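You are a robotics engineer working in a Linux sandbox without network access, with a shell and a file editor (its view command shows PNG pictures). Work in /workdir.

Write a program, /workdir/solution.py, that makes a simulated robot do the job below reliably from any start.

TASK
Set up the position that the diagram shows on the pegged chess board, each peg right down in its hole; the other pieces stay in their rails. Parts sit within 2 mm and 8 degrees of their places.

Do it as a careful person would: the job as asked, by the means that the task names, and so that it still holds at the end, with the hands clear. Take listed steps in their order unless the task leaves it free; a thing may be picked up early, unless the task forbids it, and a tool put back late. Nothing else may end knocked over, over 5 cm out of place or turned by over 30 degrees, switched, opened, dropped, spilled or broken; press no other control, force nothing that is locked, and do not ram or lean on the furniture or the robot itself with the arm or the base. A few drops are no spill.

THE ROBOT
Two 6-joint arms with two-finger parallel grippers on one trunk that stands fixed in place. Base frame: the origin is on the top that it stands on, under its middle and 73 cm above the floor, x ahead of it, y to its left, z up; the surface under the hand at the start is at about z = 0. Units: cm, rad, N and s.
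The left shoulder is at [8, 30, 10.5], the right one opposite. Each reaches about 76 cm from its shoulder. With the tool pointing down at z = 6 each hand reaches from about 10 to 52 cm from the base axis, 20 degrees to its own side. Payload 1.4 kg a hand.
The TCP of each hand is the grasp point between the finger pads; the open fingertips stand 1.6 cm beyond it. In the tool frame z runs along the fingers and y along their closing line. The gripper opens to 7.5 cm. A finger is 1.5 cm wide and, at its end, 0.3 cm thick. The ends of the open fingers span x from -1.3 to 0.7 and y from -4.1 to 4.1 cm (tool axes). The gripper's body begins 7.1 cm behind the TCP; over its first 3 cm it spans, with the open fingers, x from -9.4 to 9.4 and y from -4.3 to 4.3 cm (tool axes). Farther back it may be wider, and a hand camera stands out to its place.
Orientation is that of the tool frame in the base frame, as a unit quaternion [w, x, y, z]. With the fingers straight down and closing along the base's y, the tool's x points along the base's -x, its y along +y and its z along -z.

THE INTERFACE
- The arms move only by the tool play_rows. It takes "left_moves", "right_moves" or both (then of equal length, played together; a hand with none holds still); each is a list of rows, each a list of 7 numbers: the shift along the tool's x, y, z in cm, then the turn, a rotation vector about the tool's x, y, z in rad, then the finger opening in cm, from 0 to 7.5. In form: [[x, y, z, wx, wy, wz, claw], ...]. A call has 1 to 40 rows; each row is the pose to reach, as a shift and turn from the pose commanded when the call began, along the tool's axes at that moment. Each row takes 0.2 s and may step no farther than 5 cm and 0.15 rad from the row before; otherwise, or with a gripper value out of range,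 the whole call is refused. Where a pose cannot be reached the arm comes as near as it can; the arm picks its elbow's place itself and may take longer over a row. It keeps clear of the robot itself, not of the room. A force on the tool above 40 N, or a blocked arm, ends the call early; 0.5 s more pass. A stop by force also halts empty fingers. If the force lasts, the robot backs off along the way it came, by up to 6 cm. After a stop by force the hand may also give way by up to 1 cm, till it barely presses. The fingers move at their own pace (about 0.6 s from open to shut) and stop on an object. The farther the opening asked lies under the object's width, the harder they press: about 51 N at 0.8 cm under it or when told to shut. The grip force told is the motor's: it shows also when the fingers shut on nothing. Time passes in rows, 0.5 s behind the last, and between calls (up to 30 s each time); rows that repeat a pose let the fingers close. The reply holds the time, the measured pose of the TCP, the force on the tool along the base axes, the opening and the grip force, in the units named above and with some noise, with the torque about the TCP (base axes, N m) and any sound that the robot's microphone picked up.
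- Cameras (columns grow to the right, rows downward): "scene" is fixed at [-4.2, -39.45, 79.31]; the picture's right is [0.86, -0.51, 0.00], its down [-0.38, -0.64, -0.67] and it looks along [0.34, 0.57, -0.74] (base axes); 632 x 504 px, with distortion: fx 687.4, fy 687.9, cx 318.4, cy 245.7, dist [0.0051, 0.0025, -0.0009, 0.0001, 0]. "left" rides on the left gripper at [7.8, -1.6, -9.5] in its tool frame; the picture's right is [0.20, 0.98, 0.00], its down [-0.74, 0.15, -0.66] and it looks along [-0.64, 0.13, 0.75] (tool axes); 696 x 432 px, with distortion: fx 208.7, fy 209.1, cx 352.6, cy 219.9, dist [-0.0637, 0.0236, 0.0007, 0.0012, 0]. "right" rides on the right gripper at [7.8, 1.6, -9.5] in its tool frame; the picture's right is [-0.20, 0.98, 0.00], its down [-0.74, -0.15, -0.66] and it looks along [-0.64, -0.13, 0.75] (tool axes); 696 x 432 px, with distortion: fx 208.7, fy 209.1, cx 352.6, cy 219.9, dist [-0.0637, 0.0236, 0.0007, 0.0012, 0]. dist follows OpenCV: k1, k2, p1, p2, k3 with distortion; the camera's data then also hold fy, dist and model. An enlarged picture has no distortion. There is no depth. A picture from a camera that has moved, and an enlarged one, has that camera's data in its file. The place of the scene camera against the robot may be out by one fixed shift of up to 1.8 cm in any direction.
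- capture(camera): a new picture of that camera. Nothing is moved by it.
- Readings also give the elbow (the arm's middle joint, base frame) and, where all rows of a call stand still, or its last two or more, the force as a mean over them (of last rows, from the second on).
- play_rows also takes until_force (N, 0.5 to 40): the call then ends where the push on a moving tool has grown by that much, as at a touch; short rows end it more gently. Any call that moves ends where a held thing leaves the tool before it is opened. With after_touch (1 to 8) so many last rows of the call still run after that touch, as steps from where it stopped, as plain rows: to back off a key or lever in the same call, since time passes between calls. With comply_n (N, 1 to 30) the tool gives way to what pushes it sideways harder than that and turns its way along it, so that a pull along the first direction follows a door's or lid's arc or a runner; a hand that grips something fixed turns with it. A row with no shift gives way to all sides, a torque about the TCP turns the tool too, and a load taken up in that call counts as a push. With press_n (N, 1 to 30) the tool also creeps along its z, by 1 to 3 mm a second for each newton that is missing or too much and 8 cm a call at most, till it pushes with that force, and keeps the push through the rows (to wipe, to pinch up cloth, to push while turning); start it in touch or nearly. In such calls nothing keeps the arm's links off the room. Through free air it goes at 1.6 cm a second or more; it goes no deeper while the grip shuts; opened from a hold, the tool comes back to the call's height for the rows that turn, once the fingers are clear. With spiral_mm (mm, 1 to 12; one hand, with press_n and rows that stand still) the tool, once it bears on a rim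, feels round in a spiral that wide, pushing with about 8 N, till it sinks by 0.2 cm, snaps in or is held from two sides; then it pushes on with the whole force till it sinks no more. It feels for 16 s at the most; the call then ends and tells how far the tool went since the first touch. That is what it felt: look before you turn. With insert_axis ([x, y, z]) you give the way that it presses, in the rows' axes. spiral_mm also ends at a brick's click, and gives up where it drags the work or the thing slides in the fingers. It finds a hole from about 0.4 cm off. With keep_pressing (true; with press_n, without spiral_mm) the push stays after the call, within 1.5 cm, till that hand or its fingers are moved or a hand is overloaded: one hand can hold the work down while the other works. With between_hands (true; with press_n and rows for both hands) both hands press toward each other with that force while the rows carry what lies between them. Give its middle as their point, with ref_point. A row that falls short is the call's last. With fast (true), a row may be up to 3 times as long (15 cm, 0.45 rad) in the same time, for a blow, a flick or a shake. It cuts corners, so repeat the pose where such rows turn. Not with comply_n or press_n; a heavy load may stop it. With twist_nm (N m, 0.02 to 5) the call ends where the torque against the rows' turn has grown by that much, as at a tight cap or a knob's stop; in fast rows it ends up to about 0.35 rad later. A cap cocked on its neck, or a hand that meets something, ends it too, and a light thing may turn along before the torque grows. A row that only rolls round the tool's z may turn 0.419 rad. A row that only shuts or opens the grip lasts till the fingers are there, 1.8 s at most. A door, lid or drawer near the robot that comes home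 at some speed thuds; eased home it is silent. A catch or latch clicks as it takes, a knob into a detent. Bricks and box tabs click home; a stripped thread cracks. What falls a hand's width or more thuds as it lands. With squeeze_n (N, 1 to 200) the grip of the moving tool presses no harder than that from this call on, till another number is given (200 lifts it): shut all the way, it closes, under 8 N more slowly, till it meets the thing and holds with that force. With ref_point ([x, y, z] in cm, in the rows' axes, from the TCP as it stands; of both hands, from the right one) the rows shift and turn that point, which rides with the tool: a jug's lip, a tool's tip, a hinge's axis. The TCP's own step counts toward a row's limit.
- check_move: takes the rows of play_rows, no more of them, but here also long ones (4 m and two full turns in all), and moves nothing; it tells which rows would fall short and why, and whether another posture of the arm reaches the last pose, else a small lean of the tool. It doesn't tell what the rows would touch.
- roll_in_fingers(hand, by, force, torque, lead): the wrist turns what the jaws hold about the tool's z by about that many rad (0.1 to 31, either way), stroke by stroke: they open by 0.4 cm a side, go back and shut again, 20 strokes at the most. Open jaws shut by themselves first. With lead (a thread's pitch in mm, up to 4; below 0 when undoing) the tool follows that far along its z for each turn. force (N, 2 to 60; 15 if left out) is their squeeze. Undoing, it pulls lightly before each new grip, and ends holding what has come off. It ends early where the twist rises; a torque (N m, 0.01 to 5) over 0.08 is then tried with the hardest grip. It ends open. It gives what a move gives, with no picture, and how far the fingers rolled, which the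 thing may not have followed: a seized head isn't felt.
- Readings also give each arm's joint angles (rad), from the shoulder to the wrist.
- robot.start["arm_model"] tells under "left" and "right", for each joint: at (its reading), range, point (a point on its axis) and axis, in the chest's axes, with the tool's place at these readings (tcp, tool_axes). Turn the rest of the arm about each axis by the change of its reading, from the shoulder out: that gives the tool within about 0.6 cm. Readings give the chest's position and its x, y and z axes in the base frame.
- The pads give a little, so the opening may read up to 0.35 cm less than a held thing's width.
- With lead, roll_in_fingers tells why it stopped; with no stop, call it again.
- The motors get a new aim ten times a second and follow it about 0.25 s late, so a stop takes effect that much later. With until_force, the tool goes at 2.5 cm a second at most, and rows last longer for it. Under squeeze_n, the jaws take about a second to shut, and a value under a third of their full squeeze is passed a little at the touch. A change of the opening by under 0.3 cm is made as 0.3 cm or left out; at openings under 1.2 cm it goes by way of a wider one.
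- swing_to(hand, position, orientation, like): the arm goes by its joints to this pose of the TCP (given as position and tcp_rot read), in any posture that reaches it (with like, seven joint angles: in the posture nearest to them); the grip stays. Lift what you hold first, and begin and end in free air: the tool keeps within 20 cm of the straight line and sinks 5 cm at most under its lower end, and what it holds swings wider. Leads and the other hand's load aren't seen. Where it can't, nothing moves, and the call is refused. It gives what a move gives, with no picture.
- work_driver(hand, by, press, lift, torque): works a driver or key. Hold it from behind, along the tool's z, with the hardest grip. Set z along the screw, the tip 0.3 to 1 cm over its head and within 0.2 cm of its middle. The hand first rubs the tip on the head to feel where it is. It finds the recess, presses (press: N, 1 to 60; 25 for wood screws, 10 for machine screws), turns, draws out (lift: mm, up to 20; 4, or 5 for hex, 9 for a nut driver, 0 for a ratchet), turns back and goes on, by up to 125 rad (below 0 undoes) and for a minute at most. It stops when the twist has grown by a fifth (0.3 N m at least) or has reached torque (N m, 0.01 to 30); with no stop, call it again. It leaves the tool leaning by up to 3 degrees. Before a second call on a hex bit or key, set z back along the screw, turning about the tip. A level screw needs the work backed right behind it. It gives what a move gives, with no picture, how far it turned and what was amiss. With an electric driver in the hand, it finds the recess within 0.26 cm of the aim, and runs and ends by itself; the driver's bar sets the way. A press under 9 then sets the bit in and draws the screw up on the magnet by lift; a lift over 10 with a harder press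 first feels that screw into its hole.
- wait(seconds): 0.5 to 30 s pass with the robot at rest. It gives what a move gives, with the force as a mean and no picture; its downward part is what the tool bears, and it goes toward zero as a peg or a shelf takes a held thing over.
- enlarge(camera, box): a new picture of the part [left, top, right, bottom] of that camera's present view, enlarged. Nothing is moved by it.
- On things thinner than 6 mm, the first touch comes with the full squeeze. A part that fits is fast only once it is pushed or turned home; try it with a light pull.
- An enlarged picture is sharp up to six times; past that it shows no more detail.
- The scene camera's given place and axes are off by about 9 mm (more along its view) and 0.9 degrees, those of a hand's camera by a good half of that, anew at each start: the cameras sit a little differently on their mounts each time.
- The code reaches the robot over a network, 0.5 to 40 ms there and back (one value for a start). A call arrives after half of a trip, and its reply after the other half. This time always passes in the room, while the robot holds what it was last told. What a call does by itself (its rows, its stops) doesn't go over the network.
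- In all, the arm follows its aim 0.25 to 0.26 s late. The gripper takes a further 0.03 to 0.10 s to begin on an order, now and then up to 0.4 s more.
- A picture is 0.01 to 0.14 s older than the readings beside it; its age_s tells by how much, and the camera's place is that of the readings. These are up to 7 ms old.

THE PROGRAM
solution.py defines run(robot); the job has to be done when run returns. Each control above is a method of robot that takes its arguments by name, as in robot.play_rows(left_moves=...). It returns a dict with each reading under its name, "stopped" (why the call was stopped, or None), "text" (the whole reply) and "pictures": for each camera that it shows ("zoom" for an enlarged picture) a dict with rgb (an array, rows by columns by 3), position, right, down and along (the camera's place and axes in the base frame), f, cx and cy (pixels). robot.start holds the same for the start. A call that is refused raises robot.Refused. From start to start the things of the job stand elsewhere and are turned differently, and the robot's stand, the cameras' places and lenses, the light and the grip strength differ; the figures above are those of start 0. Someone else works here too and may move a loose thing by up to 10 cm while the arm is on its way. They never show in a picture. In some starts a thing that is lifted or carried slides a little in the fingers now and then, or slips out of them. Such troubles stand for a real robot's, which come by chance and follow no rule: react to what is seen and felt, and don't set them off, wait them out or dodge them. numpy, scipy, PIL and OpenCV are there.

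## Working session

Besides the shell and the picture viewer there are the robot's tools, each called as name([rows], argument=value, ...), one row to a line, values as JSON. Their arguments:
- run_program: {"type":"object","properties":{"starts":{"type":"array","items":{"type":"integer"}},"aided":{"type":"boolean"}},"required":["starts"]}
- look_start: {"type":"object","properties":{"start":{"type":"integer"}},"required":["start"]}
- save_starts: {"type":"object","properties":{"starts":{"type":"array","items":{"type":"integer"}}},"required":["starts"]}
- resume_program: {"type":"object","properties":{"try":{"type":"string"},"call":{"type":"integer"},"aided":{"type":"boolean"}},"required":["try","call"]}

Start 0 reads:
time_s: 0.0
left_position: [39.79, 29.26, 11.33]
left_tcp_rot: [-0.005, -0.002, 1.0, -0.007]
left_force: [0.1, -0.1, 0.4]
left_moment: [-0.01, 0.0, 0.0]
left_grip_width: 7.49
left_gripper_force: 0.0
left_joint angles: [0.012, 0.436, 0.0, 1.339, 1.375, 1.557, 0.017]
left_elbow: [19.22, 29.8, 34.39]
right_position: [39.75, -29.3, 12.17]
right_tcp_rot: [-0.009, 0.004, 1.0, 0.009]
right_force: [0.2, -0.1, -0.7]
right_moment: [0.02, -0.03, 0.0]
right_grip_width: 7.49
right_gripper_force: 0.0
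right_joint angles: [0.01, 0.447, 0.0, 1.292, 1.421, 1.553, 0.017]
right_elbow: [19.4, -29.9, 34.3]
chest position: [-0.01, -0.01, 10.5]
chest axes: [[1.0, 0.0, 0.0], [0.0, 1.0, 0.0], [0.0, 0.0, 1.0]]
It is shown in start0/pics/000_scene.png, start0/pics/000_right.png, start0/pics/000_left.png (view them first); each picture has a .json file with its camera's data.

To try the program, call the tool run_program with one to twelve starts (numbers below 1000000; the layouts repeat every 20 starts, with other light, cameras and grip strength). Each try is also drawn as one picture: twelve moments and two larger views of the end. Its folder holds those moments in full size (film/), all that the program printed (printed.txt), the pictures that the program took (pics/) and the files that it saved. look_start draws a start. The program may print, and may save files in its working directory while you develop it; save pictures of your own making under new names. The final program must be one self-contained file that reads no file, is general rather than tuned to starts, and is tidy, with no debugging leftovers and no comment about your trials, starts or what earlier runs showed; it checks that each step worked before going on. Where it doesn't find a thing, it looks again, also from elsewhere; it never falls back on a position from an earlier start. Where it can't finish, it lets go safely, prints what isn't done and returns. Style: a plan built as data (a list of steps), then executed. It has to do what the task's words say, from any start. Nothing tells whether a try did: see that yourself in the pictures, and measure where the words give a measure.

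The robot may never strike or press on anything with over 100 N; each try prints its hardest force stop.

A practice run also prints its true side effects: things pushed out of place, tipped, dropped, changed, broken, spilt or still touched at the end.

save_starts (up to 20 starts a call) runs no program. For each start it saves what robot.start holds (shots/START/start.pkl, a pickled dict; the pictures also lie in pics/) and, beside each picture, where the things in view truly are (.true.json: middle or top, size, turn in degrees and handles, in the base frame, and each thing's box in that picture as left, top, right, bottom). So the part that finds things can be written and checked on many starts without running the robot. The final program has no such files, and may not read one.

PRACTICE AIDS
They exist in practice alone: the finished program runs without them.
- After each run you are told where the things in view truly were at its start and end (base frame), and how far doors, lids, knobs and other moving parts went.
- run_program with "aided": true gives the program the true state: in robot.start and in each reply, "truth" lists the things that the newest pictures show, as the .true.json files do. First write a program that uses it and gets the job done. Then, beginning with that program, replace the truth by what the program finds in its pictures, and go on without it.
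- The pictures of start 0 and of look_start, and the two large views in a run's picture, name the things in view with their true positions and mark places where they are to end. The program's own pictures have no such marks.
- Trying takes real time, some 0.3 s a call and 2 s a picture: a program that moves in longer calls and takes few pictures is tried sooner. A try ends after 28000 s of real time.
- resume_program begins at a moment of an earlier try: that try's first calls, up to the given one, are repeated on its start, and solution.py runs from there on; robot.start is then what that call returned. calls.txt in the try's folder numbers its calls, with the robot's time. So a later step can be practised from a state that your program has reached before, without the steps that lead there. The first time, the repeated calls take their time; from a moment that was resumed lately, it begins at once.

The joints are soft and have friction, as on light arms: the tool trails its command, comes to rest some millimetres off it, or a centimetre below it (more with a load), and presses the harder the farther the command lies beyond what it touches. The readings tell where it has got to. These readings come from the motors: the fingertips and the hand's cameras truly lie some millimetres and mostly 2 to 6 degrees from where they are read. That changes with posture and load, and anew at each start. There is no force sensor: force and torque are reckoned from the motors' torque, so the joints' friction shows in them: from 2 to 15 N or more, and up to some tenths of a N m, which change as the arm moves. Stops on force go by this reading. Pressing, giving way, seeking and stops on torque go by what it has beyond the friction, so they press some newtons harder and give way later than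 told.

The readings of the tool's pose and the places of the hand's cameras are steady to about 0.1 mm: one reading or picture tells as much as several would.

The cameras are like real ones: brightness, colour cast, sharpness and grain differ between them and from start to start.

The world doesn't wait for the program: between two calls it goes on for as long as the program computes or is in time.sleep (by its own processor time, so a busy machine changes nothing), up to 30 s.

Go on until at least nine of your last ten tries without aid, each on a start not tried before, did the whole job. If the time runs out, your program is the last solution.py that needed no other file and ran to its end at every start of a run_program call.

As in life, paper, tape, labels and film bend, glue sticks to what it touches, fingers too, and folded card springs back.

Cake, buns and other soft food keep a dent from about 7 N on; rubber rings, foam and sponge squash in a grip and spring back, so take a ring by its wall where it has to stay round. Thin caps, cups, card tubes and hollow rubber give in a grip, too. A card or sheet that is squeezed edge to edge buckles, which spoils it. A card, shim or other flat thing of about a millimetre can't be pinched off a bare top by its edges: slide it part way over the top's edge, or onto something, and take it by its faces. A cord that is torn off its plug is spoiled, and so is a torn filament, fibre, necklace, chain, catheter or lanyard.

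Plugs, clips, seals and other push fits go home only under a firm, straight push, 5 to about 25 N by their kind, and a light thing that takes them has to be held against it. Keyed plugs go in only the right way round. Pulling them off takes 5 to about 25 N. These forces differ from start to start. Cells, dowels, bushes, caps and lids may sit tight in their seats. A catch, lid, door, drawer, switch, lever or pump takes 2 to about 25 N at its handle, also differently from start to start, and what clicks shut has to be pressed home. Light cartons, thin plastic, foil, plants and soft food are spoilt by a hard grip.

```bash
cd /workdir; ls -laR . | head -50; nproc; free -g; python3 -c "import numpy, scipy, cv2, PIL; print(numpy.__version__, scipy.__version__, cv2.__version__, PIL.__version__)"; python3 --version; pip list 2>/dev/null
```

```text
.:
total 16
drwxr-xr-x  4 agent agent 4096 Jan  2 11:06 .
drwxr-xr-x 22 root  root  4096 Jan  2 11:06 ..
drwxr-xr-x  2 agent agent 4096 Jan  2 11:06 pics
drwxr-xr-x  3 agent agent 4096 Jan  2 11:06 start0

./pics:
total 8
drwxr-xr-x 2 agent agent 4096 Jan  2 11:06 .
drwxr-xr-x 4 agent agent 4096 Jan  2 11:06 ..

./start0:
total 12
drwxr-xr-x 3 agent agent 4096 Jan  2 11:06 .
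drwxr-xr-x 4 agent agent 4096 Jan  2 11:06 ..
drwxr-xr-x 2 agent agent 4096 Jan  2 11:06 pics

./start0/pics:
total 1404
drwxr-xr-x 2 agent agent   4096 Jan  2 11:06 .
drwxr-xr-x 3 agent agent   4096 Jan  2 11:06 ..
-rw-r--r-- 1 agent agent    272 Jan  1  1970 000_left.json
-rw-r--r-- 1 agent agent 463684 Jan  1  1970 000_left.png
-rw-r--r-- 1 agent agent    274 Jan  1  1970 000_right.json
-rw-r--r-- 1 agent agent 429553 Jan  1  1970 000_right.png
-rw-r--r-- 1 agent agent    273 Jan  1  1970 000_scene.json
-rw-r--r-- 1 agent agent 519118 Jan  1  1970 000_scene.png
2
               total        used        free      shared  buff/cache   available
Mem:               3           0           3           0           0           3
Swap:              0           0           0
2.3.5 1.16.1 4.12.0 12.3.0
Python 3.13.15
```

View /workdir/start0/pics/000_scene.png

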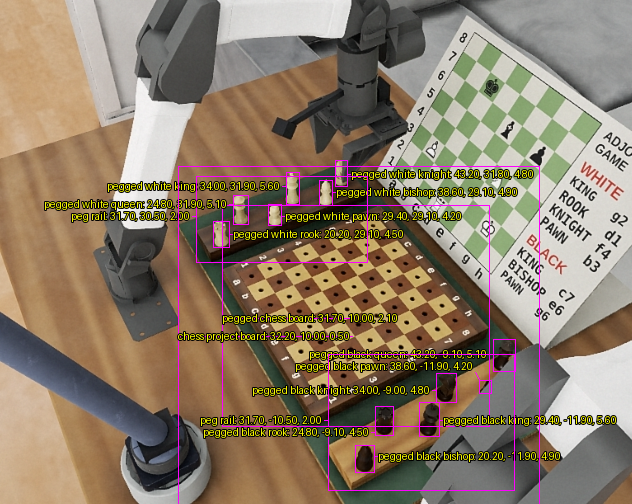

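View /workdir/start0/pics/000_right.png

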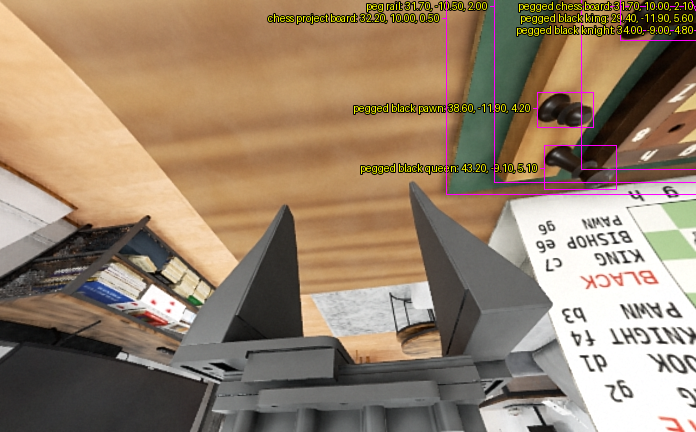

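View /workdir/start0/pics/000_left.png

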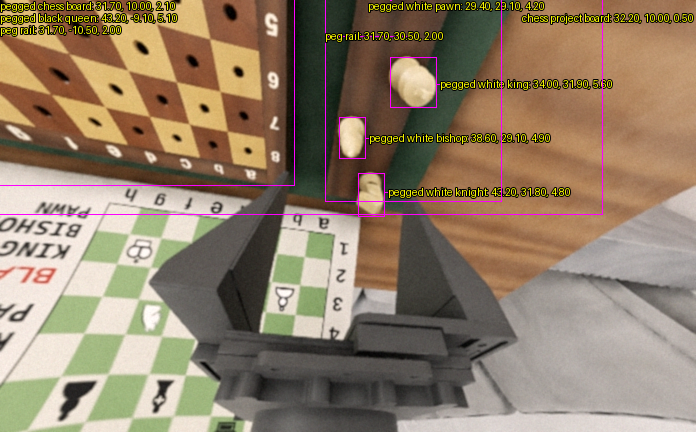

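save_starts(starts=[0,1,2,3,4,5,6,7,8,9,10,11,12,13,14,15,16,17,18,19])

```text
shots/0: start.pkl, pics/000_scene.true.json, pics/000_right.true.json, pics/000_left.true.json
shots/1: start.pkl, pics/000_scene.true.json, pics/000_right.true.json, pics/000_left.true.json
shots/2: start.pkl, pics/000_scene.true.json, pics/000_right.true.json, pics/000_left.true.json
shots/3: start.pkl, pics/000_scene.true.json, pics/000_right.true.json, pics/000_left.true.json
shots/4: start.pkl, pics/000_scene.true.json, pics/000_right.true.json, pics/000_left.true.json
shots/5: start.pkl, pics/000_scene.true.json, pics/000_right.true.json, pics/000_left.true.json
shots/6: start.pkl, pics/000_scene.true.json, pics/000_right.true.json, pics/000_left.true.json
shots/7: start.pkl, pics/000_scene.true.json, pics/000_right.true.json, pics/000_left.true.json
shots/8: start.pkl, pics/000_scene.true.json, pics/000_right.true.json, pics/000_left.true.json
shots/9: start.pkl, pics/000_scene.true.json, pics/000_right.true.json, pics/000_left.true.json
shots/10: start.pkl, pics/000_scene.true.json, pics/000_right.true.json, pics/000_left.true.json
shots/11: start.pkl, pics/000_scene.true.json, pics/000_right.true.json, pics/000_left.true.json
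shots/12: start.pkl, pics/000_scene.true.json, pics/000_right.true.json, pics/000_left.true.json
shots/13: start.pkl, pics/000_scene.true.json, pics/000_right.true.json, pics/000_left.true.json
shots/14: start.pkl, pics/000_scene.true.json, pics/000_right.true.json, pics/000_left.true.json
shots/15: start.pkl, pics/000_scene.true.json, pics/000_right.true.json, pics/000_left.true.json
shots/16: start.pkl, pics/000_scene.true.json, pics/000_right.true.json, pics/000_left.true.json
shots/17: start.pkl, pics/000_scene.true.json, pics/000_right.true.json, pics/000_left.true.json
shots/18: start.pkl, pics/000_scene.true.json, pics/000_right.true.json, pics/000_left.true.json
shots/19: start.pkl, pics/000_scene.true.json, pics/000_right.true.json, pics/000_left.true.json
```

```bash
cd /workdir; cat start0/pics/*.json; ls -R . | head -40
```

```text
{"position": [32.01, 27.67, 20.8], "right": [-0.2073, 0.9782, -0.0119], "down": [0.7427, 0.1653, 0.6489], "along": [0.6367, 0.1256, -0.7608], "f": 208.7, "cx": 352.6, "cy": 219.9, "fy": 209.1, "dist": [-0.0637, 0.0236, 0.0007, 0.0012, 0], "model": "radial", "age_s": 0.03}{"position": [32.17, -27.75, 21.91], "right": [0.2095, 0.9777, 0.0125], "down": [0.7485, -0.1685, 0.6413], "along": [0.6291, -0.1249, -0.7672], "f": 208.7, "cx": 352.6, "cy": 219.9, "fy": 209.1, "dist": [-0.0637, 0.0236, 0.0007, 0.0012, 0], "model": "radial", "age_s": 0.05}{"position": [-4.2, -39.45, 79.31], "right": [0.8586, -0.5127, 0.0], "down": [-0.3817, -0.6392, -0.6677], "along": [0.3423, 0.5733, -0.7445], "f": 687.4, "cx": 318.4, "cy": 245.7, "fy": 687.9, "dist": [0.0051, 0.0025, -0.0009, 0.0001, 0], "model": "radial", "age_s": 0.063}.:
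pics
shots
start0

./pics:

./shots:
0
1
10
11
12
13
14
15
16
17
18
19
2
3
4
5
6
7
8
9

./shots/0:
pics
start.pkl

./shots/0/pics:
000_left.json
000_left.png
000_left.true.json
000_right.json
000_right.png
000_right.true.json
```

```bash
cd /workdir; cat shots/0/pics/000_scene.true.json; echo; python3 -c "
import pickle
d=pickle.load(open('shots/0/start.pkl','rb'))
for k,v in d.items():
    if k=='pictures':
        for c,p in v.items(): print(c,{a:(b.shape if hasattr(b,'shape') and b.ndim==3 else b) for a,b in p.items()})
    else: print(k,v)
"
```

```text
{"time_s": 0.0, "things": [{"name": "pegged chess board", "centre": [31.7, 10.0, 2.1], "size": [27.6, 27.6, 2.4], "yaw": -90.0, "tilt": 0, "foot_top_z": [0.9, 3.3], "box": [222, 205, 489, 426]}, {"name": "pegged white rook", "centre": [20.2, 29.1, 4.5], "size": [2.1, 2.1, 4.6], "yaw": -90.0, "tilt": 0, "foot_top_z": [2.2, 6.8], "box": [213, 221, 229, 247]}, {"name": "pegged white pawn", "centre": [29.4, 29.1, 4.2], "size": [2.1, 2.1, 4.0], "yaw": -90.0, "tilt": 0, "foot_top_z": [2.2, 6.2], "box": [268, 204, 281, 225]}, {"name": "pegged white king", "centre": [34.0, 31.9, 5.6], "size": [2.1, 2.1, 6.7], "yaw": -90.0, "tilt": 0, "foot_top_z": [2.2, 8.9], "box": [286, 172, 299, 204]}, {"name": "pegged white knight", "centre": [43.2, 31.8, 4.8], "size": [2.3, 2.1, 5.2], "yaw": -90.0, "tilt": 0, "foot_top_z": [2.2, 7.4], "box": [335, 160, 347, 186]}, {"name": "pegged black bishop", "centre": [20.2, -11.9, 4.9], "size": [2.1, 2.1, 5.4], "yaw": 90.0, "tilt": 0, "foot_top_z": [2.2, 7.6], "box": [355, 445, 374, 472]}, {"name": "pegged black king", "centre": [29.4, -11.9, 5.6], "size": [2.1, 2.1, 6.7], "yaw": 90.0, "tilt": 0, "foot_top_z": [2.2, 8.9], "box": [419, 402, 439, 436]}, {"name": "pegged black pawn", "centre": [38.6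, -11.9, 4.2], "size": [2.1, 2.1, 4.0], "yaw": 90.0, "tilt": 0, "foot_top_z": [2.2, 6.2], "box": [479, 380, 491, 393]}, {"name": "pegged white bishop", "centre": [38.6, 29.1, 4.9], "size": [2.1, 2.1, 5.4], "yaw": -90.0, "tilt": 0, "foot_top_z": [2.2, 7.6], "box": [319, 180, 332, 205]}, {"name": "peg rail", "centre": [31.7, 30.5, 2.0], "size": [5.4, 28.0, 2.2], "yaw": -90.0, "tilt": 0, "foot_top_z": [0.9, 3.1], "box": [196, 176, 367, 262]}, {"name": "pegged white queen", "centre": [24.8, 31.9, 5.1], "size": [2.1, 2.1, 5.8], "yaw": -90.0, "tilt": 0, "foot_top_z": [2.2, 8.0], "box": [233, 195, 248, 224]}, {"name": "pegged black queen", "centre": [43.2, -9.1, 5.1], "size": [2.1, 2.1, 5.8], "yaw": 90.0, "tilt": 0, "foot_top_z": [2.2, 8.0], "box": [493, 339, 515, 371]}, {"name": "pegged black knight", "centre": [34.0, -9.0, 4.8], "size": [2.3, 2.1, 5.2], "yaw": 90.0, "tilt": 0, "foot_top_z": [2.2, 7.4], "box": [436, 373, 456, 402]}, {"name": "peg rail", "centre": [31.7, -10.5, 2.0], "size": [5.4, 28.0, 2.2], "yaw": -90.0, "tilt": 0, "foot_top_z": [0.9, 3.1], "box": [328, 354, 514, 490]}, {"name": "chess project board", "centre": [32.2, 10.0, 0.5], "size": [56.0, 32.0, 0.9], "yaw": -90.0, "tilt": 0, "foot_top_z": [0.0, 0.9], "box": [178, 166, 539, 506]}, {"name": "pegged black rook", "centre": [24.8, -9.1, 4.5], "size": [2.1, 2.1, 4.6], "yaw": 90.0, "tilt": 0, "foot_top_z": [2.2, 6.8], "box": [375, 406, 393, 435]}]}
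stopped None
text time_s: 0.0
left_position: [39.79, 29.26, 11.33]
left_tcp_rot: [-0.005, -0.002, 1.0, -0.007]
left_force: [0.1, -0.1, 0.4]
left_moment: [-0.01, 0.0, 0.0]
left_grip_width: 7.49
left_gripper_force: 0.0
left_joint angles: [0.012, 0.436, 0.0, 1.339, 1.375, 1.557, 0.017]
left_elbow: [19.22, 29.8, 34.39]
right_position: [39.75, -29.3, 12.17]
right_tcp_rot: [-0.009, 0.004, 1.0, 0.009]
right_force: [0.2, -0.1, -0.7]
right_moment: [0.02, -0.03, 0.0]
right_grip_width: 7.49
right_gripper_force: 0.0
right_joint angles: [0.01, 0.447, 0.0, 1.292, 1.421, 1.553, 0.017]
right_elbow: [19.4, -29.9, 34.3]
chest position: [-0.01, -0.01, 10.5]
chest axes: [[1.0, 0.0, 0.0], [0.0, 1.0, 0.0], [0.0, 0.0, 1.0]]
time_s 0.0
left_position [39.79, 29.26, 11.33]
left_tcp_rot [-0.005, -0.002, 1.0, -0.007]
left_force [0.1, -0.1, 0.4]
left_moment [-0.01, 0.0, 0.0]
left_grip_width 7.49
left_gripper_force 0.0
left_joint angles [0.012, 0.436, 0.0, 1.339, 1.375, 1.557, 0.017]
left_elbow [19.22, 29.8, 34.39]
right_position [39.75, -29.3, 12.17]
right_tcp_rot [-0.009, 0.004, 1.0, 0.009]
right_force [0.2, -0.1, -0.7]
right_moment [0.02, -0.03, 0.0]
right_grip_width 7.49
right_gripper_force 0.0
right_joint angles [0.01, 0.447, 0.0, 1.292, 1.421, 1.553, 0.017]
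right_elbow [19.4, -29.9, 34.3]
chest position [-0.01, -0.01, 10.5]
chest axes [[1.0, 0.0, 0.0], [0.0, 1.0, 0.0], [0.0, 0.0, 1.0]]
scene {'position': array([ -4.2 , -39.45,  79.31]), 'right': array([ 0.8586, -0.5127,  0.    ]), 'down': array([-0.3817, -0.6392, -0.6677]), 'along': array([ 0.3423,  0.5733, -0.7445]), 'f': 687.4, 'cx': 318.4, 'cy': 245.7, 'fy': 687.9, 'dist': array([ 0.0051,  0.0025, -0.0009,  0.0001,  0.    ]), 'model': 'radial', 'age_s': 0.063, 'rgb': (504, 632, 3)}
right {'position': array([ 32.17, -27.75,  21.91]), 'right': array([0.2095, 0.9777, 0.0125]), 'down': array([ 0.7485, -0.1685,  0.6413]), 'along': array([ 0.6291, -0.1249, -0.7672]), 'f': 208.7, 'cx': 352.6, 'cy': 219.9, 'fy': 209.1, 'dist': array([-0.0637,  0.0236,  0.0007,  0.0012,  0.    ]), 'model': 'radial', 'age_s': 0.05, 'rgb': (432, 696, 3)}
left {'position': array([32.01, 27.67, 20.8 ]), 'right': array([-0.2073,  0.9782, -0.0119]), 'down': array([0.7427, 0.1653, 0.6489]), 'along': array([ 0.6367,  0.1256, -0.7608]), 'f': 208.7, 'cx': 352.6, 'cy': 219.9, 'fy': 209.1, 'dist': array([-0.0637,  0.0236,  0.0007,  0.0012,  0.    ]), 'model': 'radial', 'age_s': 0.03, 'rgb': (432, 696, 3)}
arm_model {'left': {'at': [0.01309, 0.43686, 0.00017, 1.33814, 1.3748, 1.55718, 0.01693], 'range': [[-2.58309, 3.01942], [-1.53589, 2.05949], [0.0, 0.0], [0.03491, 3.05433], [-1.53589, 1.53589], [0.03491, 3.10669], [-2.05949, 2.05949]], 'point': [[6.0, 30.0, -4.09], [8.0, 29.97, 0.0], [8.0, 29.97, 0.0], [19.17, 29.83, 23.92], [44.37, 29.5, 24.83], [48.26, 29.45, 17.4], [44.28, 29.45, 13.9]], 'axis': [[0.0, 0.0, -1.0], [0.0131, 0.9999, 0.0], [0.0, 0.0, 0.0], [0.0131, 0.9999, 0.0], [0.0131, 0.9999, 0.0], [0.9999, -0.0131, -0.0081], [0.0083, 0.0135, 0.9999]], 'slides': [False, False, False, False, False, False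, False], 'tcp': [39.78, 29.26, 0.84], 'tool_axes': [[-1.0, -0.0038, 0.0084], [-0.0039, 0.9999, -0.0135], [-0.0083, -0.0135, -0.9999]]}, 'right': {'at': [0.01012, 0.4475, 0.0, 1.29154, 1.42, 1.55387, 0.01728], 'range': [[-2.58309, 3.01942], [-1.53589, 2.05949], [0.0, 0.0], [0.03491, 3.05433], [-1.53589, 1.53589], [0.03491, 3.10669], [-2.05949, 2.05949]], 'point': [[6.0, -30.0, -4.09], [8.0, -29.98, 0.0], [8.0, -29.98, 0.0], [19.42, -29.86, 23.8], [44.58, -29.6, 25.62], [48.4, -29.57, 18.15], [44.39, -29.55, 14.69]], 'axis': [[0.0, 0.0, 1.0], [-0.0102, 0.9999, 0.0], [0.0, 0.0, 0.0], [-0.0102, 0.9999, 0.0], [-0.0102, 0.9999, 0.0], [-0.9998, -0.0102, 0.0174], [-0.0176, 0.0167, -0.9997]], 'slides': [False, False, False, False, False, False, False], 'tcp': [39.76, -29.3, 1.67], 'tool_axes': [[-0.9998, 0.0071, 0.0177], [0.0074, 0.9998, 0.0166], [-0.0176, 0.0167, -0.9997]]}}
```

```bash
cd /workdir; mkdir -p tmp; python3 -c "
import cv2,numpy as np
for g in range(5):
    ims=[cv2.imread(f'shots/{i}/pics/000_scene.png') for i in range(4*g,4*g+4)]
    ims=[cv2.resize(i,(800,638),interpolation=cv2.INTER_CUBIC) for i in ims]
    cv2.imwrite(f'tmp/m{g}.png',np.vstack([np.hstack(ims[:2]),np.hstack(ims[2:])]))
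"
```

```text
(no output)
```

View /workdir/tmp/m0.png

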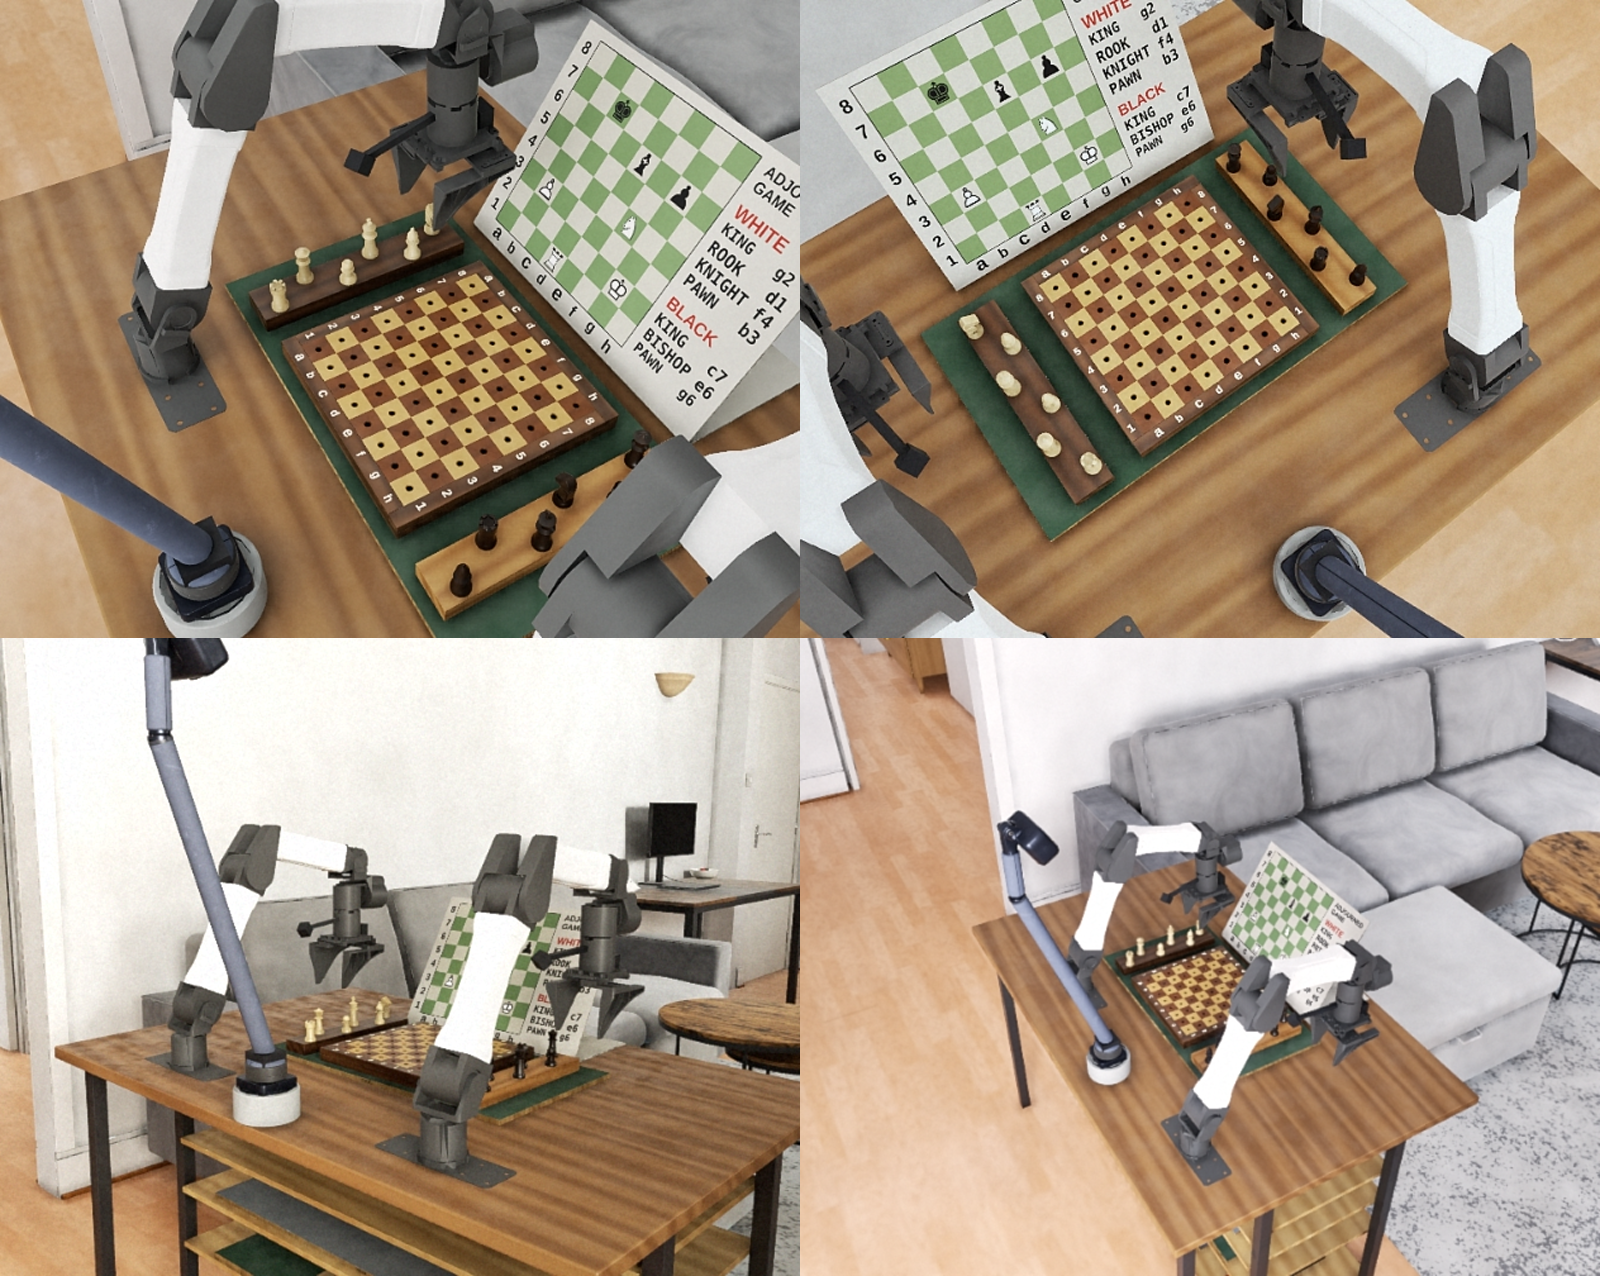

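View /workdir/tmp/m1.png

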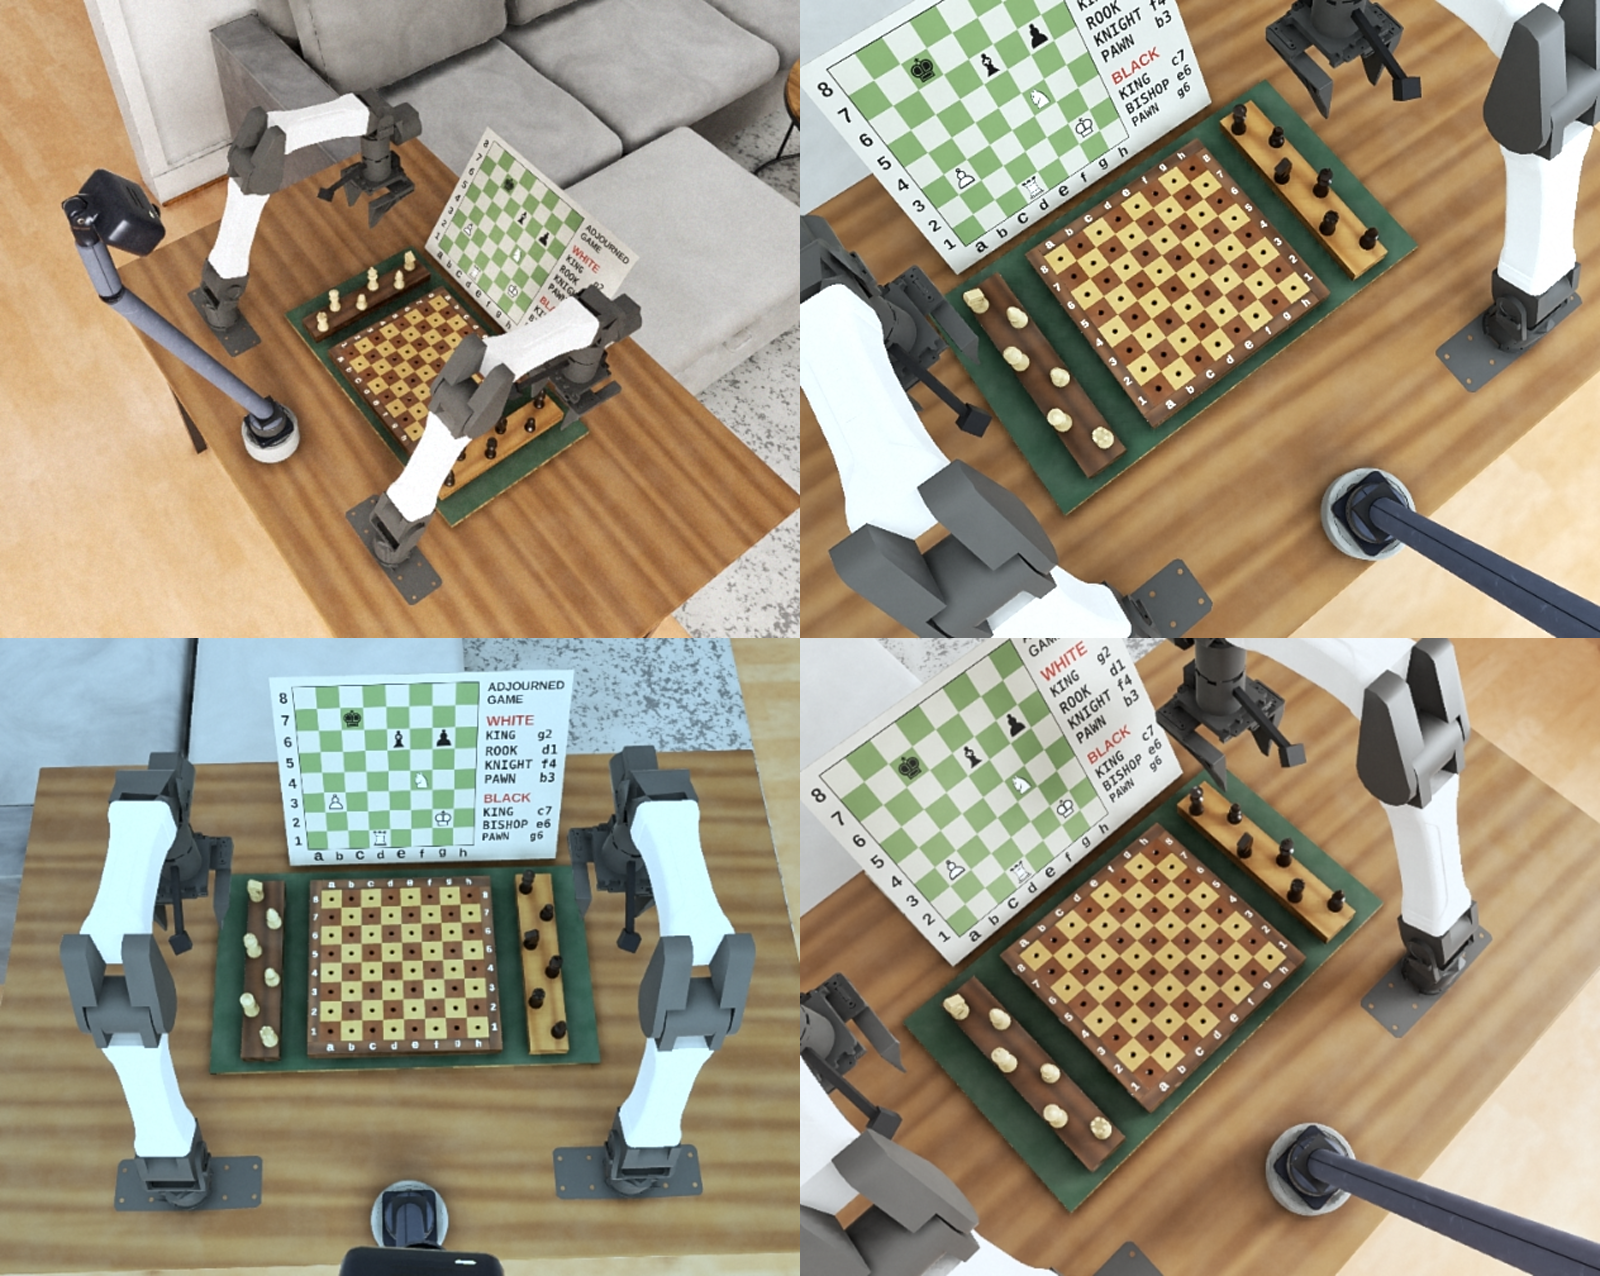

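```bash
cd /workdir; python3 -c "
import json,pickle
for i in range(20):
    T={}
    for c in ['scene','left','right']:
        for t in json.load(open(f'shots/{i}/pics/000_{c}.true.json'))['things']:
            T[(t['name'],tuple(t['centre']))]=t
    d=pickle.load(open(f'shots/{i}/start.pkl','rb'))
    p=d['pictures']
    print('==',i,d['left_position'],d['right_position'],d['chest position'],p['scene']['position'],p['scene']['f'],p['scene']['rgb'].shape,p['left']['f'],p['left']['rgb'].shape, len(T))
    for k,t in T.items():
        if 'white' not in k[0] and 'black' not in k[0]: print('   ',t['name'],t['centre'],t['size'],t['yaw'],t['foot_top_z'])
"
```

```text
== 0 [39.79, 29.26, 11.33] [39.75, -29.3, 12.17] [-0.01, -0.01, 10.5] [ -4.2  -39.45  79.31] 687.4 (504, 632, 3) 208.7 (432, 696, 3) 16
    pegged chess board [31.7, 10.0, 2.1] [27.6, 27.6, 2.4] -90.0 [0.9, 3.3]
    peg rail [31.7, 30.5, 2.0] [5.4, 28.0, 2.2] -90.0 [0.9, 3.1]
    peg rail [31.7, -10.5, 2.0] [5.4, 28.0, 2.2] -90.0 [0.9, 3.1]
    chess project board [32.2, 10.0, 0.5] [56.0, 32.0, 0.9] -90.0 [0.0, 0.9]
== 1 [39.75, 29.31, 11.11] [39.95, -29.27, 12.09] [0.0, -0.01, 10.51] [ 5.99 12.35 92.09] 594.7 (504, 632, 3) 208.7 (432, 696, 3) 16
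    pegged chess board [36.7, -5.0, 2.1] [27.6, 27.6, 2.4] -90.0 [0.9, 3.3]
    peg rail [36.7, -25.5, 2.0] [5.4, 28.0, 2.2] -90.0 [0.9, 3.1]
    peg rail [36.7, 15.5, 2.0] [5.4, 28.0, 2.2] -90.0 [0.9, 3.1]
    chess project board [37.2, -5.0, 0.5] [56.0, 32.0, 0.9] -90.0 [0.0, 0.9]
== 2 [39.7, 29.3, 11.32] [39.82, -29.39, 12.12] [-0.0, -0.01, 10.49] [ -75.29 -100.83   45.69] 687.4 (504, 632, 3) 208.7 (432, 696, 3) 16
    pegged chess board [36.7, 0.0, 2.1] [27.6, 27.6, 2.4] -90.0 [0.9, 3.3]
    peg rail [36.7, 20.5, 2.0] [5.4, 28.0, 2.2] -90.0 [0.9, 3.1]
    peg rail [36.7, -20.5, 2.0] [5.4, 28.0, 2.2] -90.0 [0.9, 3.1]
    chess project board [37.2, 0.0, 0.5] [56.0, 32.0, 0.9] -90.0 [0.0, 0.9]
    chess diagram [65.0, 2.0, 13.3] [42.0, 19.3, 26.5] -90.0 [0.0, 26.5]
== 3 [39.69, 29.24, 11.39] [39.79, -29.33, 12.11] [0.0, -0.0, 10.49] [ -55.13 -133.4   148.31] 687.4 (504, 632, 3) 208.7 (432, 696, 3) 16
    pegged chess board [31.7, 10.0, 2.1] [27.6, 27.6, 2.4] -90.0 [0.9, 3.3]
    peg rail [31.7, 30.5, 2.0] [5.4, 28.0, 2.2] -90.0 [0.9, 3.1]
    peg rail [31.7, -10.5, 2.0] [5.4, 28.0, 2.2] -90.0 [0.9, 3.1]
    chess project board [32.2, 10.0, 0.5] [56.0, 32.0, 0.9] -90.0 [0.0, 0.9]
== 4 [39.7, 29.22, 11.29] [39.84, -29.28, 12.08] [-0.01, -0.0, 10.5] [-26.6  -78.35 140.01] 687.4 (504, 632, 3) 208.7 (432, 696, 3) 16
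    pegged chess board [31.7, -5.0, 2.1] [27.6, 27.6, 2.4] -90.0 [0.9, 3.3]
    peg rail [31.7, -25.5, 2.0] [5.4, 28.0, 2.2] -90.0 [0.9, 3.1]
    peg rail [31.7, 15.5, 2.0] [5.4, 28.0, 2.2] -90.0 [0.9, 3.1]
    chess project board [32.2, -5.0, 0.5] [56.0, 32.0, 0.9] -90.0 [0.0, 0.9]
== 5 [39.63, 29.33, 11.26] [39.83, -29.36, 12.02] [-0.0, -0.01, 10.5] [ 9.33 15.71 89.02] 563.4 (504, 632, 3) 208.7 (432, 696, 3) 16
    pegged chess board [36.7, 0.0, 2.1] [27.6, 27.6, 2.4] -90.0 [0.9, 3.3]
    peg rail [36.7, 20.5, 2.0] [5.4, 28.0, 2.2] -90.0 [0.9, 3.1]
    peg rail [36.7, -20.5, 2.0] [5.4, 28.0, 2.2] -90.0 [0.9, 3.1]
    chess project board [37.2, 0.0, 0.5] [56.0, 32.0, 0.9] -90.0 [0.0, 0.9]
== 6 [39.85, 29.24, 12.05] [39.69, -29.28, 12.51] [-0.01, 0.01, 10.5] [-11.32   1.   121.05] 687.4 (504, 632, 3) 208.7 (432, 696, 3) 16
    pegged chess board [36.7, 0.0, 2.1] [27.6, 27.6, 2.4] -90.0 [0.9, 3.3]
    peg rail [36.7, 20.5, 2.0] [5.4, 28.0, 2.2] -90.0 [0.9, 3.1]
    peg rail [36.7, -20.5, 2.0] [5.4, 28.0, 2.2] -90.0 [0.9, 3.1]
    chess project board [37.2, 0.0, 0.5] [56.0, 32.0, 0.9] -90.0 [0.0, 0.9]
== 7 [39.74, 29.29, 11.27] [39.74, -29.26, 12.09] [-0.01, -0.02, 10.5] [ 4.36 15.93 93.  ] 596.5 (504, 632, 3) 208.7 (432, 696, 3) 16
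    pegged chess board [31.7, -5.0, 2.1] [27.6, 27.6, 2.4] -90.0 [0.9, 3.3]
    peg rail [31.7, -25.5, 2.0] [5.4, 28.0, 2.2] -90.0 [0.9, 3.1]
    peg rail [31.7, 15.5, 2.0] [5.4, 28.0, 2.2] -90.0 [0.9, 3.1]
    chess project board [32.2, -5.0, 0.5] [56.0, 32.0, 0.9] -90.0 [0.0, 0.9]
== 8 [39.73, 29.24, 11.26] [39.85, -29.26, 12.04] [-0.01, 0.01, 10.51] [ 11.79 -14.21  92.75] 495.0 (504, 632, 3) 208.7 (432, 696, 3) 16
    pegged chess board [36.7, 5.0, 2.1] [27.6, 27.6, 2.4] -90.0 [0.9, 3.3]
    peg rail [36.7, 25.5, 2.0] [5.4, 28.0, 2.2] -90.0 [0.9, 3.1]
    peg rail [36.7, -15.5, 2.0] [5.4, 28.0, 2.2] -90.0 [0.9, 3.1]
    chess project board [37.2, 5.0, 0.5] [56.0, 32.0, 0.9] -90.0 [0.0, 0.9]
== 9 [39.72, 29.27, 11.2] [39.86, -29.26, 12.04] [0.01, 0.01, 10.49] [12.26  9.28 97.15] 553.3 (504, 632, 3) 208.7 (432, 696, 3) 16
    pegged chess board [36.7, -5.0, 2.1] [27.6, 27.6, 2.4] -90.0 [0.9, 3.3]
    peg rail [36.7, -25.5, 2.0] [5.4, 28.0, 2.2] -90.0 [0.9, 3.1]
    peg rail [36.7, 15.5, 2.0] [5.4, 28.0, 2.2] -90.0 [0.9, 3.1]
    chess project board [37.2, -5.0, 0.5] [56.0, 32.0, 0.9] -90.0 [0.0, 0.9]
== 10 [39.74, 29.31, 11.34] [39.8, -29.31, 12.13] [0.01, 0.0, 10.51] [ 9.95 17.24 89.3 ] 568.0 (504, 632, 3) 208.7 (432, 696, 3) 16
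    pegged chess board [36.7, 0.0, 2.1] [27.6, 27.6, 2.4] -90.0 [0.9, 3.3]
    peg rail [36.7, 20.5, 2.0] [5.4, 28.0, 2.2] -90.0 [0.9, 3.1]
    peg rail [36.7, -20.5, 2.0] [5.4, 28.0, 2.2] -90.0 [0.9, 3.1]
    chess project board [37.2, 0.0, 0.5] [56.0, 32.0, 0.9] -90.0 [0.0, 0.9]
== 11 [39.6, 29.32, 11.33] [39.77, -29.25, 12.06] [-0.0, -0.0, 10.48] [-11.94  75.89  90.93] 687.4 (504, 632, 3) 208.7 (432, 696, 3) 16
    pegged chess board [36.7, 0.0, 2.1] [27.6, 27.6, 2.4] -90.0 [0.9, 3.3]
    peg rail [36.7, 20.5, 2.0] [5.4, 28.0, 2.2] -90.0 [0.9, 3.1]
    peg rail [36.7, -20.5, 2.0] [5.4, 28.0, 2.2] -90.0 [0.9, 3.1]
    chess project board [37.2, 0.0, 0.5] [56.0, 32.0, 0.9] -90.0 [0.0, 0.9]
== 12 [39.76, 29.31, 11.27] [39.74, -29.38, 12.09] [0.01, -0.0, 10.5] [-9.98 38.92 79.55] 687.4 (504, 632, 3) 208.7 (432, 696, 3) 16
    pegged chess board [36.7, -10.0, 2.1] [27.6, 27.6, 2.4] -90.0 [0.9, 3.3]
    peg rail [36.7, -30.5, 2.0] [5.4, 28.0, 2.2] -90.0 [0.9, 3.1]
    peg rail [36.7, 10.5, 2.0] [5.4, 28.0, 2.2] -90.0 [0.9, 3.1]
    chess project board [37.2, -10.0, 0.5] [56.0, 32.0, 0.9] -90.0 [0.0, 0.9]
== 13 [39.83, 29.32, 11.68] [39.64, -29.2, 12.35] [-0.01, 0.0, 10.51] [ 17.31 -16.88  92.55] 499.3 (504, 632, 3) 208.7 (432, 696, 3) 16
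    pegged chess board [36.7, 5.0, 2.1] [27.6, 27.6, 2.4] -90.0 [0.9, 3.3]
    peg rail [36.7, 25.5, 2.0] [5.4, 28.0, 2.2] -90.0 [0.9, 3.1]
    peg rail [36.7, -15.5, 2.0] [5.4, 28.0, 2.2] -90.0 [0.9, 3.1]
    chess project board [37.2, 5.0, 0.5] [56.0, 32.0, 0.9] -90.0 [0.0, 0.9]
== 14 [39.7, 29.22, 12.06] [39.76, -29.25, 12.7] [0.02, -0.01, 10.5] [14.05 11.35 91.21] 538.7 (504, 632, 3) 208.7 (432, 696, 3) 16
    pegged chess board [36.7, 0.0, 2.1] [27.6, 27.6, 2.4] -90.0 [0.9, 3.3]
    peg rail [36.7, 20.5, 2.0] [5.4, 28.0, 2.2] -90.0 [0.9, 3.1]
    peg rail [36.7, -20.5, 2.0] [5.4, 28.0, 2.2] -90.0 [0.9, 3.1]
    chess project board [37.2, 0.0, 0.5] [56.0, 32.0, 0.9] -90.0 [0.0, 0.9]
== 15 [39.67, 29.32, 11.26] [39.81, -29.36, 12.06] [0.0, 0.0, 10.51] [-40.21  72.55  63.18] 687.4 (504, 632, 3) 208.7 (432, 696, 3) 16
    pegged chess board [36.7, 5.0, 2.1] [27.6, 27.6, 2.4] -90.0 [0.9, 3.3]
    peg rail [36.7, 25.5, 2.0] [5.4, 28.0, 2.2] -90.0 [0.9, 3.1]
    peg rail [36.7, -15.5, 2.0] [5.4, 28.0, 2.2] -90.0 [0.9, 3.1]
    chess project board [37.2, 5.0, 0.5] [56.0, 32.0, 0.9] -90.0 [0.0, 0.9]
== 16 [39.75, 29.25, 11.75] [39.7, -29.31, 12.46] [0.0, 0.01, 10.5] [10.1  12.96 89.77] 551.4 (504, 632, 3) 208.7 (432, 696, 3) 16
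    pegged chess board [36.7, 0.0, 2.1] [27.6, 27.6, 2.4] -90.0 [0.9, 3.3]
    peg rail [36.7, 20.5, 2.0] [5.4, 28.0, 2.2] -90.0 [0.9, 3.1]
    peg rail [36.7, -20.5, 2.0] [5.4, 28.0, 2.2] -90.0 [0.9, 3.1]
    chess project board [37.2, 0.0, 0.5] [56.0, 32.0, 0.9] -90.0 [0.0, 0.9]
== 17 [39.8, 29.23, 11.23] [39.81, -29.26, 12.1] [-0.0, -0.01, 10.51] [-20.36 -51.93  30.49] 618.7 (504, 632, 3) 208.7 (432, 696, 3) 16
    pegged chess board [36.7, 0.0, 2.1] [27.6, 27.6, 2.4] -90.0 [0.9, 3.3]
    peg rail [36.7, 20.5, 2.0] [5.4, 28.0, 2.2] -90.0 [0.9, 3.1]
    peg rail [36.7, -20.5, 2.0] [5.4, 28.0, 2.2] -90.0 [0.9, 3.1]
    chess project board [37.2, 0.0, 0.5] [56.0, 32.0, 0.9] -90.0 [0.0, 0.9]
    chess diagram [64.5, 0.0, 13.3] [42.0, 19.3, 26.5] -90.0 [0.0, 26.5]
== 18 [39.69, 29.23, 11.41] [39.74, -29.28, 12.17] [-0.02, -0.01, 10.48] [-44.35  85.2  116.11] 687.4 (504, 632, 3) 208.7 (432, 696, 3) 16
    pegged chess board [36.7, 0.0, 2.1] [27.6, 27.6, 2.4] -90.0 [0.9, 3.3]
    peg rail [36.7, 20.5, 2.0] [5.4, 28.0, 2.2] -90.0 [0.9, 3.1]
    peg rail [36.7, -20.5, 2.0] [5.4, 28.0, 2.2] -90.0 [0.9, 3.1]
    chess project board [37.2, 0.0, 0.5] [56.0, 32.0, 0.9] -90.0 [0.0, 0.9]
    chess diagram [64.5, 0.0, 13.3] [42.0, 19.3, 26.5] -90.0 [0.0, 26.5]
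== 19 [39.8, 29.24, 11.32] [39.86, -29.31, 12.13] [0.0, -0.02, 10.49] [  6.85 -11.44  88.99] 498.7 (504, 632, 3) 208.7 (432, 696, 3) 16
    pegged chess board [36.7, 0.0, 2.1] [27.6, 27.6, 2.4] -90.0 [0.9, 3.3]
    peg rail [36.7, 20.5, 2.0] [5.4, 28.0, 2.2] -90.0 [0.9, 3.1]
    peg rail [36.7, -20.5, 2.0] [5.4, 28.0, 2.2] -90.0 [0.9, 3.1]
    chess project board [37.2, 0.0, 0.5] [56.0, 32.0, 0.9] -90.0 [0.0, 0.9]
```

```bash
cd /workdir; python3 -c "
import json,pickle,cv2,numpy as np
for i in range(20):
    T={}
    for c in ['scene','left','right']:
        for t in json.load(open(f'shots/{i}/pics/000_{c}.true.json'))['things']:
            T[(t['name'],tuple(t['centre']))]=t
    b=[t for t in T.values() if t['name']=='pegged chess board'][0]['centre']
    s=[]
    for t in sorted(T.values(),key=lambda t:t['name']):
        if 'white' in t['name'] or 'black' in t['name']:
            n=t['name'].split()
            s.append('%s%s(%.1f,%.1f,%d)'%(n[1][0],n[2][:2],t['centre'][0]-b[0],t['centre'][1]-b[1],t['yaw']))
    if i<4: print(i,' '.join(s))
    else: print(i, ' '.join(x for x in s if 'kn' in x or 'pa' in x))
ims=[cv2.imread(f'shots/{i}/pics/000_scene.png') for i in range(8,20)]
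ims=[cv2.resize(i,(474,378),interpolation=cv2.INTER_AREA) for i in ims]
cv2.imwrite('tmp/m.png',np.vstack([np.hstack(ims[k:k+4]) for k in (0,4,8)]))
"
```

```text
0 bbi(-11.5,-21.9,90) bki(-2.3,-21.9,90) bkn(2.3,-19.0,90) bpa(6.9,-21.9,90) bqu(11.5,-19.1,90) bro(-6.9,-19.1,90) wbi(6.9,19.1,-90) wki(2.3,21.9,-90) wkn(11.5,21.8,-90) wpa(-2.3,19.1,-90) wqu(-6.9,21.9,-90) wro(-11.5,19.1,-90)
1 bbi(-11.5,-21.9,90) bki(-2.3,-21.9,90) bkn(2.3,-19.0,90) bpa(6.9,-21.9,90) bqu(11.5,-19.1,90) bro(-6.9,-19.1,90) wbi(6.9,19.1,-90) wki(2.3,21.9,-90) wkn(11.5,21.8,-90) wpa(-2.3,19.1,-90) wqu(-6.9,21.9,-90) wro(-11.5,19.1,-90)
2 bki(-2.3,-21.9,90) bkn(2.3,-19.0,90) bpa(6.9,-21.9,90) bqu(11.5,-19.1,90) bro(-6.9,-19.1,90) wbi(6.9,19.1,-90) wki(2.3,21.9,-90) wkn(11.5,21.8,-90) wpa(-2.3,19.1,-90) wqu(-6.9,21.9,-90) wro(-11.5,19.1,-90)
3 bbi(-11.5,-21.9,90) bki(-2.3,-21.9,90) bkn(2.3,-19.0,90) bpa(6.9,-21.9,90) bqu(11.5,-19.1,90) bro(-6.9,-19.1,90) wbi(6.9,19.1,-90) wki(2.3,21.9,-90) wkn(11.5,21.8,-90) wpa(-2.3,19.1,-90) wqu(-6.9,21.9,-90) wro(-11.5,19.1,-90)
4 bkn(2.3,-19.0,90) bpa(6.9,-21.9,90) wkn(11.5,21.8,-90) wpa(-2.3,19.1,-90)
5 bkn(2.3,-19.0,90) bpa(6.9,-21.9,90) wkn(11.5,21.8,-90) wpa(-2.3,19.1,-90)
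6 bkn(2.3,-19.0,90) bpa(6.9,-21.9,90) wkn(11.5,21.8,-90) wpa(-2.3,19.1,-90)
7 bkn(2.3,-19.0,90) bpa(6.9,-21.9,90) wkn(11.5,21.8,-90) wpa(-2.3,19.1,-90)
8 bkn(2.3,-19.0,90) bpa(6.9,-21.9,90) wkn(11.5,21.8,-90) wpa(-2.3,19.1,-90)
9 bkn(2.3,-19.0,90) bpa(6.9,-21.9,90) wkn(11.5,21.8,-90) wpa(-2.3,19.1,-90)
10 bkn(2.3,-19.0,90) bpa(6.9,-21.9,90) wkn(11.5,21.8,-90) wpa(-2.3,19.1,-90)
11 bkn(2.3,-19.0,90) bpa(6.9,-21.9,90) wkn(11.5,21.8,-90) wpa(-2.3,19.1,-90)
12 bkn(2.3,-19.0,90) bpa(6.9,-21.9,90) wkn(11.5,21.8,-90) wpa(-2.3,19.1,-90)
13 bkn(2.3,-19.0,90) bpa(6.9,-21.9,90) wkn(11.5,21.8,-90) wpa(-2.3,19.1,-90)
14 bkn(2.3,-19.0,90) bpa(6.9,-21.9,90) wkn(11.5,21.8,-90) wpa(-2.3,19.1,-90)
15 bkn(2.3,-19.0,90) bpa(6.9,-21.9,90) wkn(11.5,21.8,-90) wpa(-2.3,19.1,-90)
16 bkn(2.3,-19.0,90) bpa(6.9,-21.9,90) wkn(11.5,21.8,-90) wpa(-2.3,19.1,-90)
17 bkn(2.3,-19.0,90) bpa(6.9,-21.9,90) wkn(11.5,21.8,-90) wpa(-2.3,19.1,-90)
18 bkn(2.3,-19.0,90) bpa(6.9,-21.9,90) wkn(11.5,21.8,-90) wpa(-2.3,19.1,-90)
19 bkn(2.3,-19.0,90) bpa(6.9,-21.9,90) wkn(11.5,21.8,-90) wpa(-2.3,19.1,-90)
```

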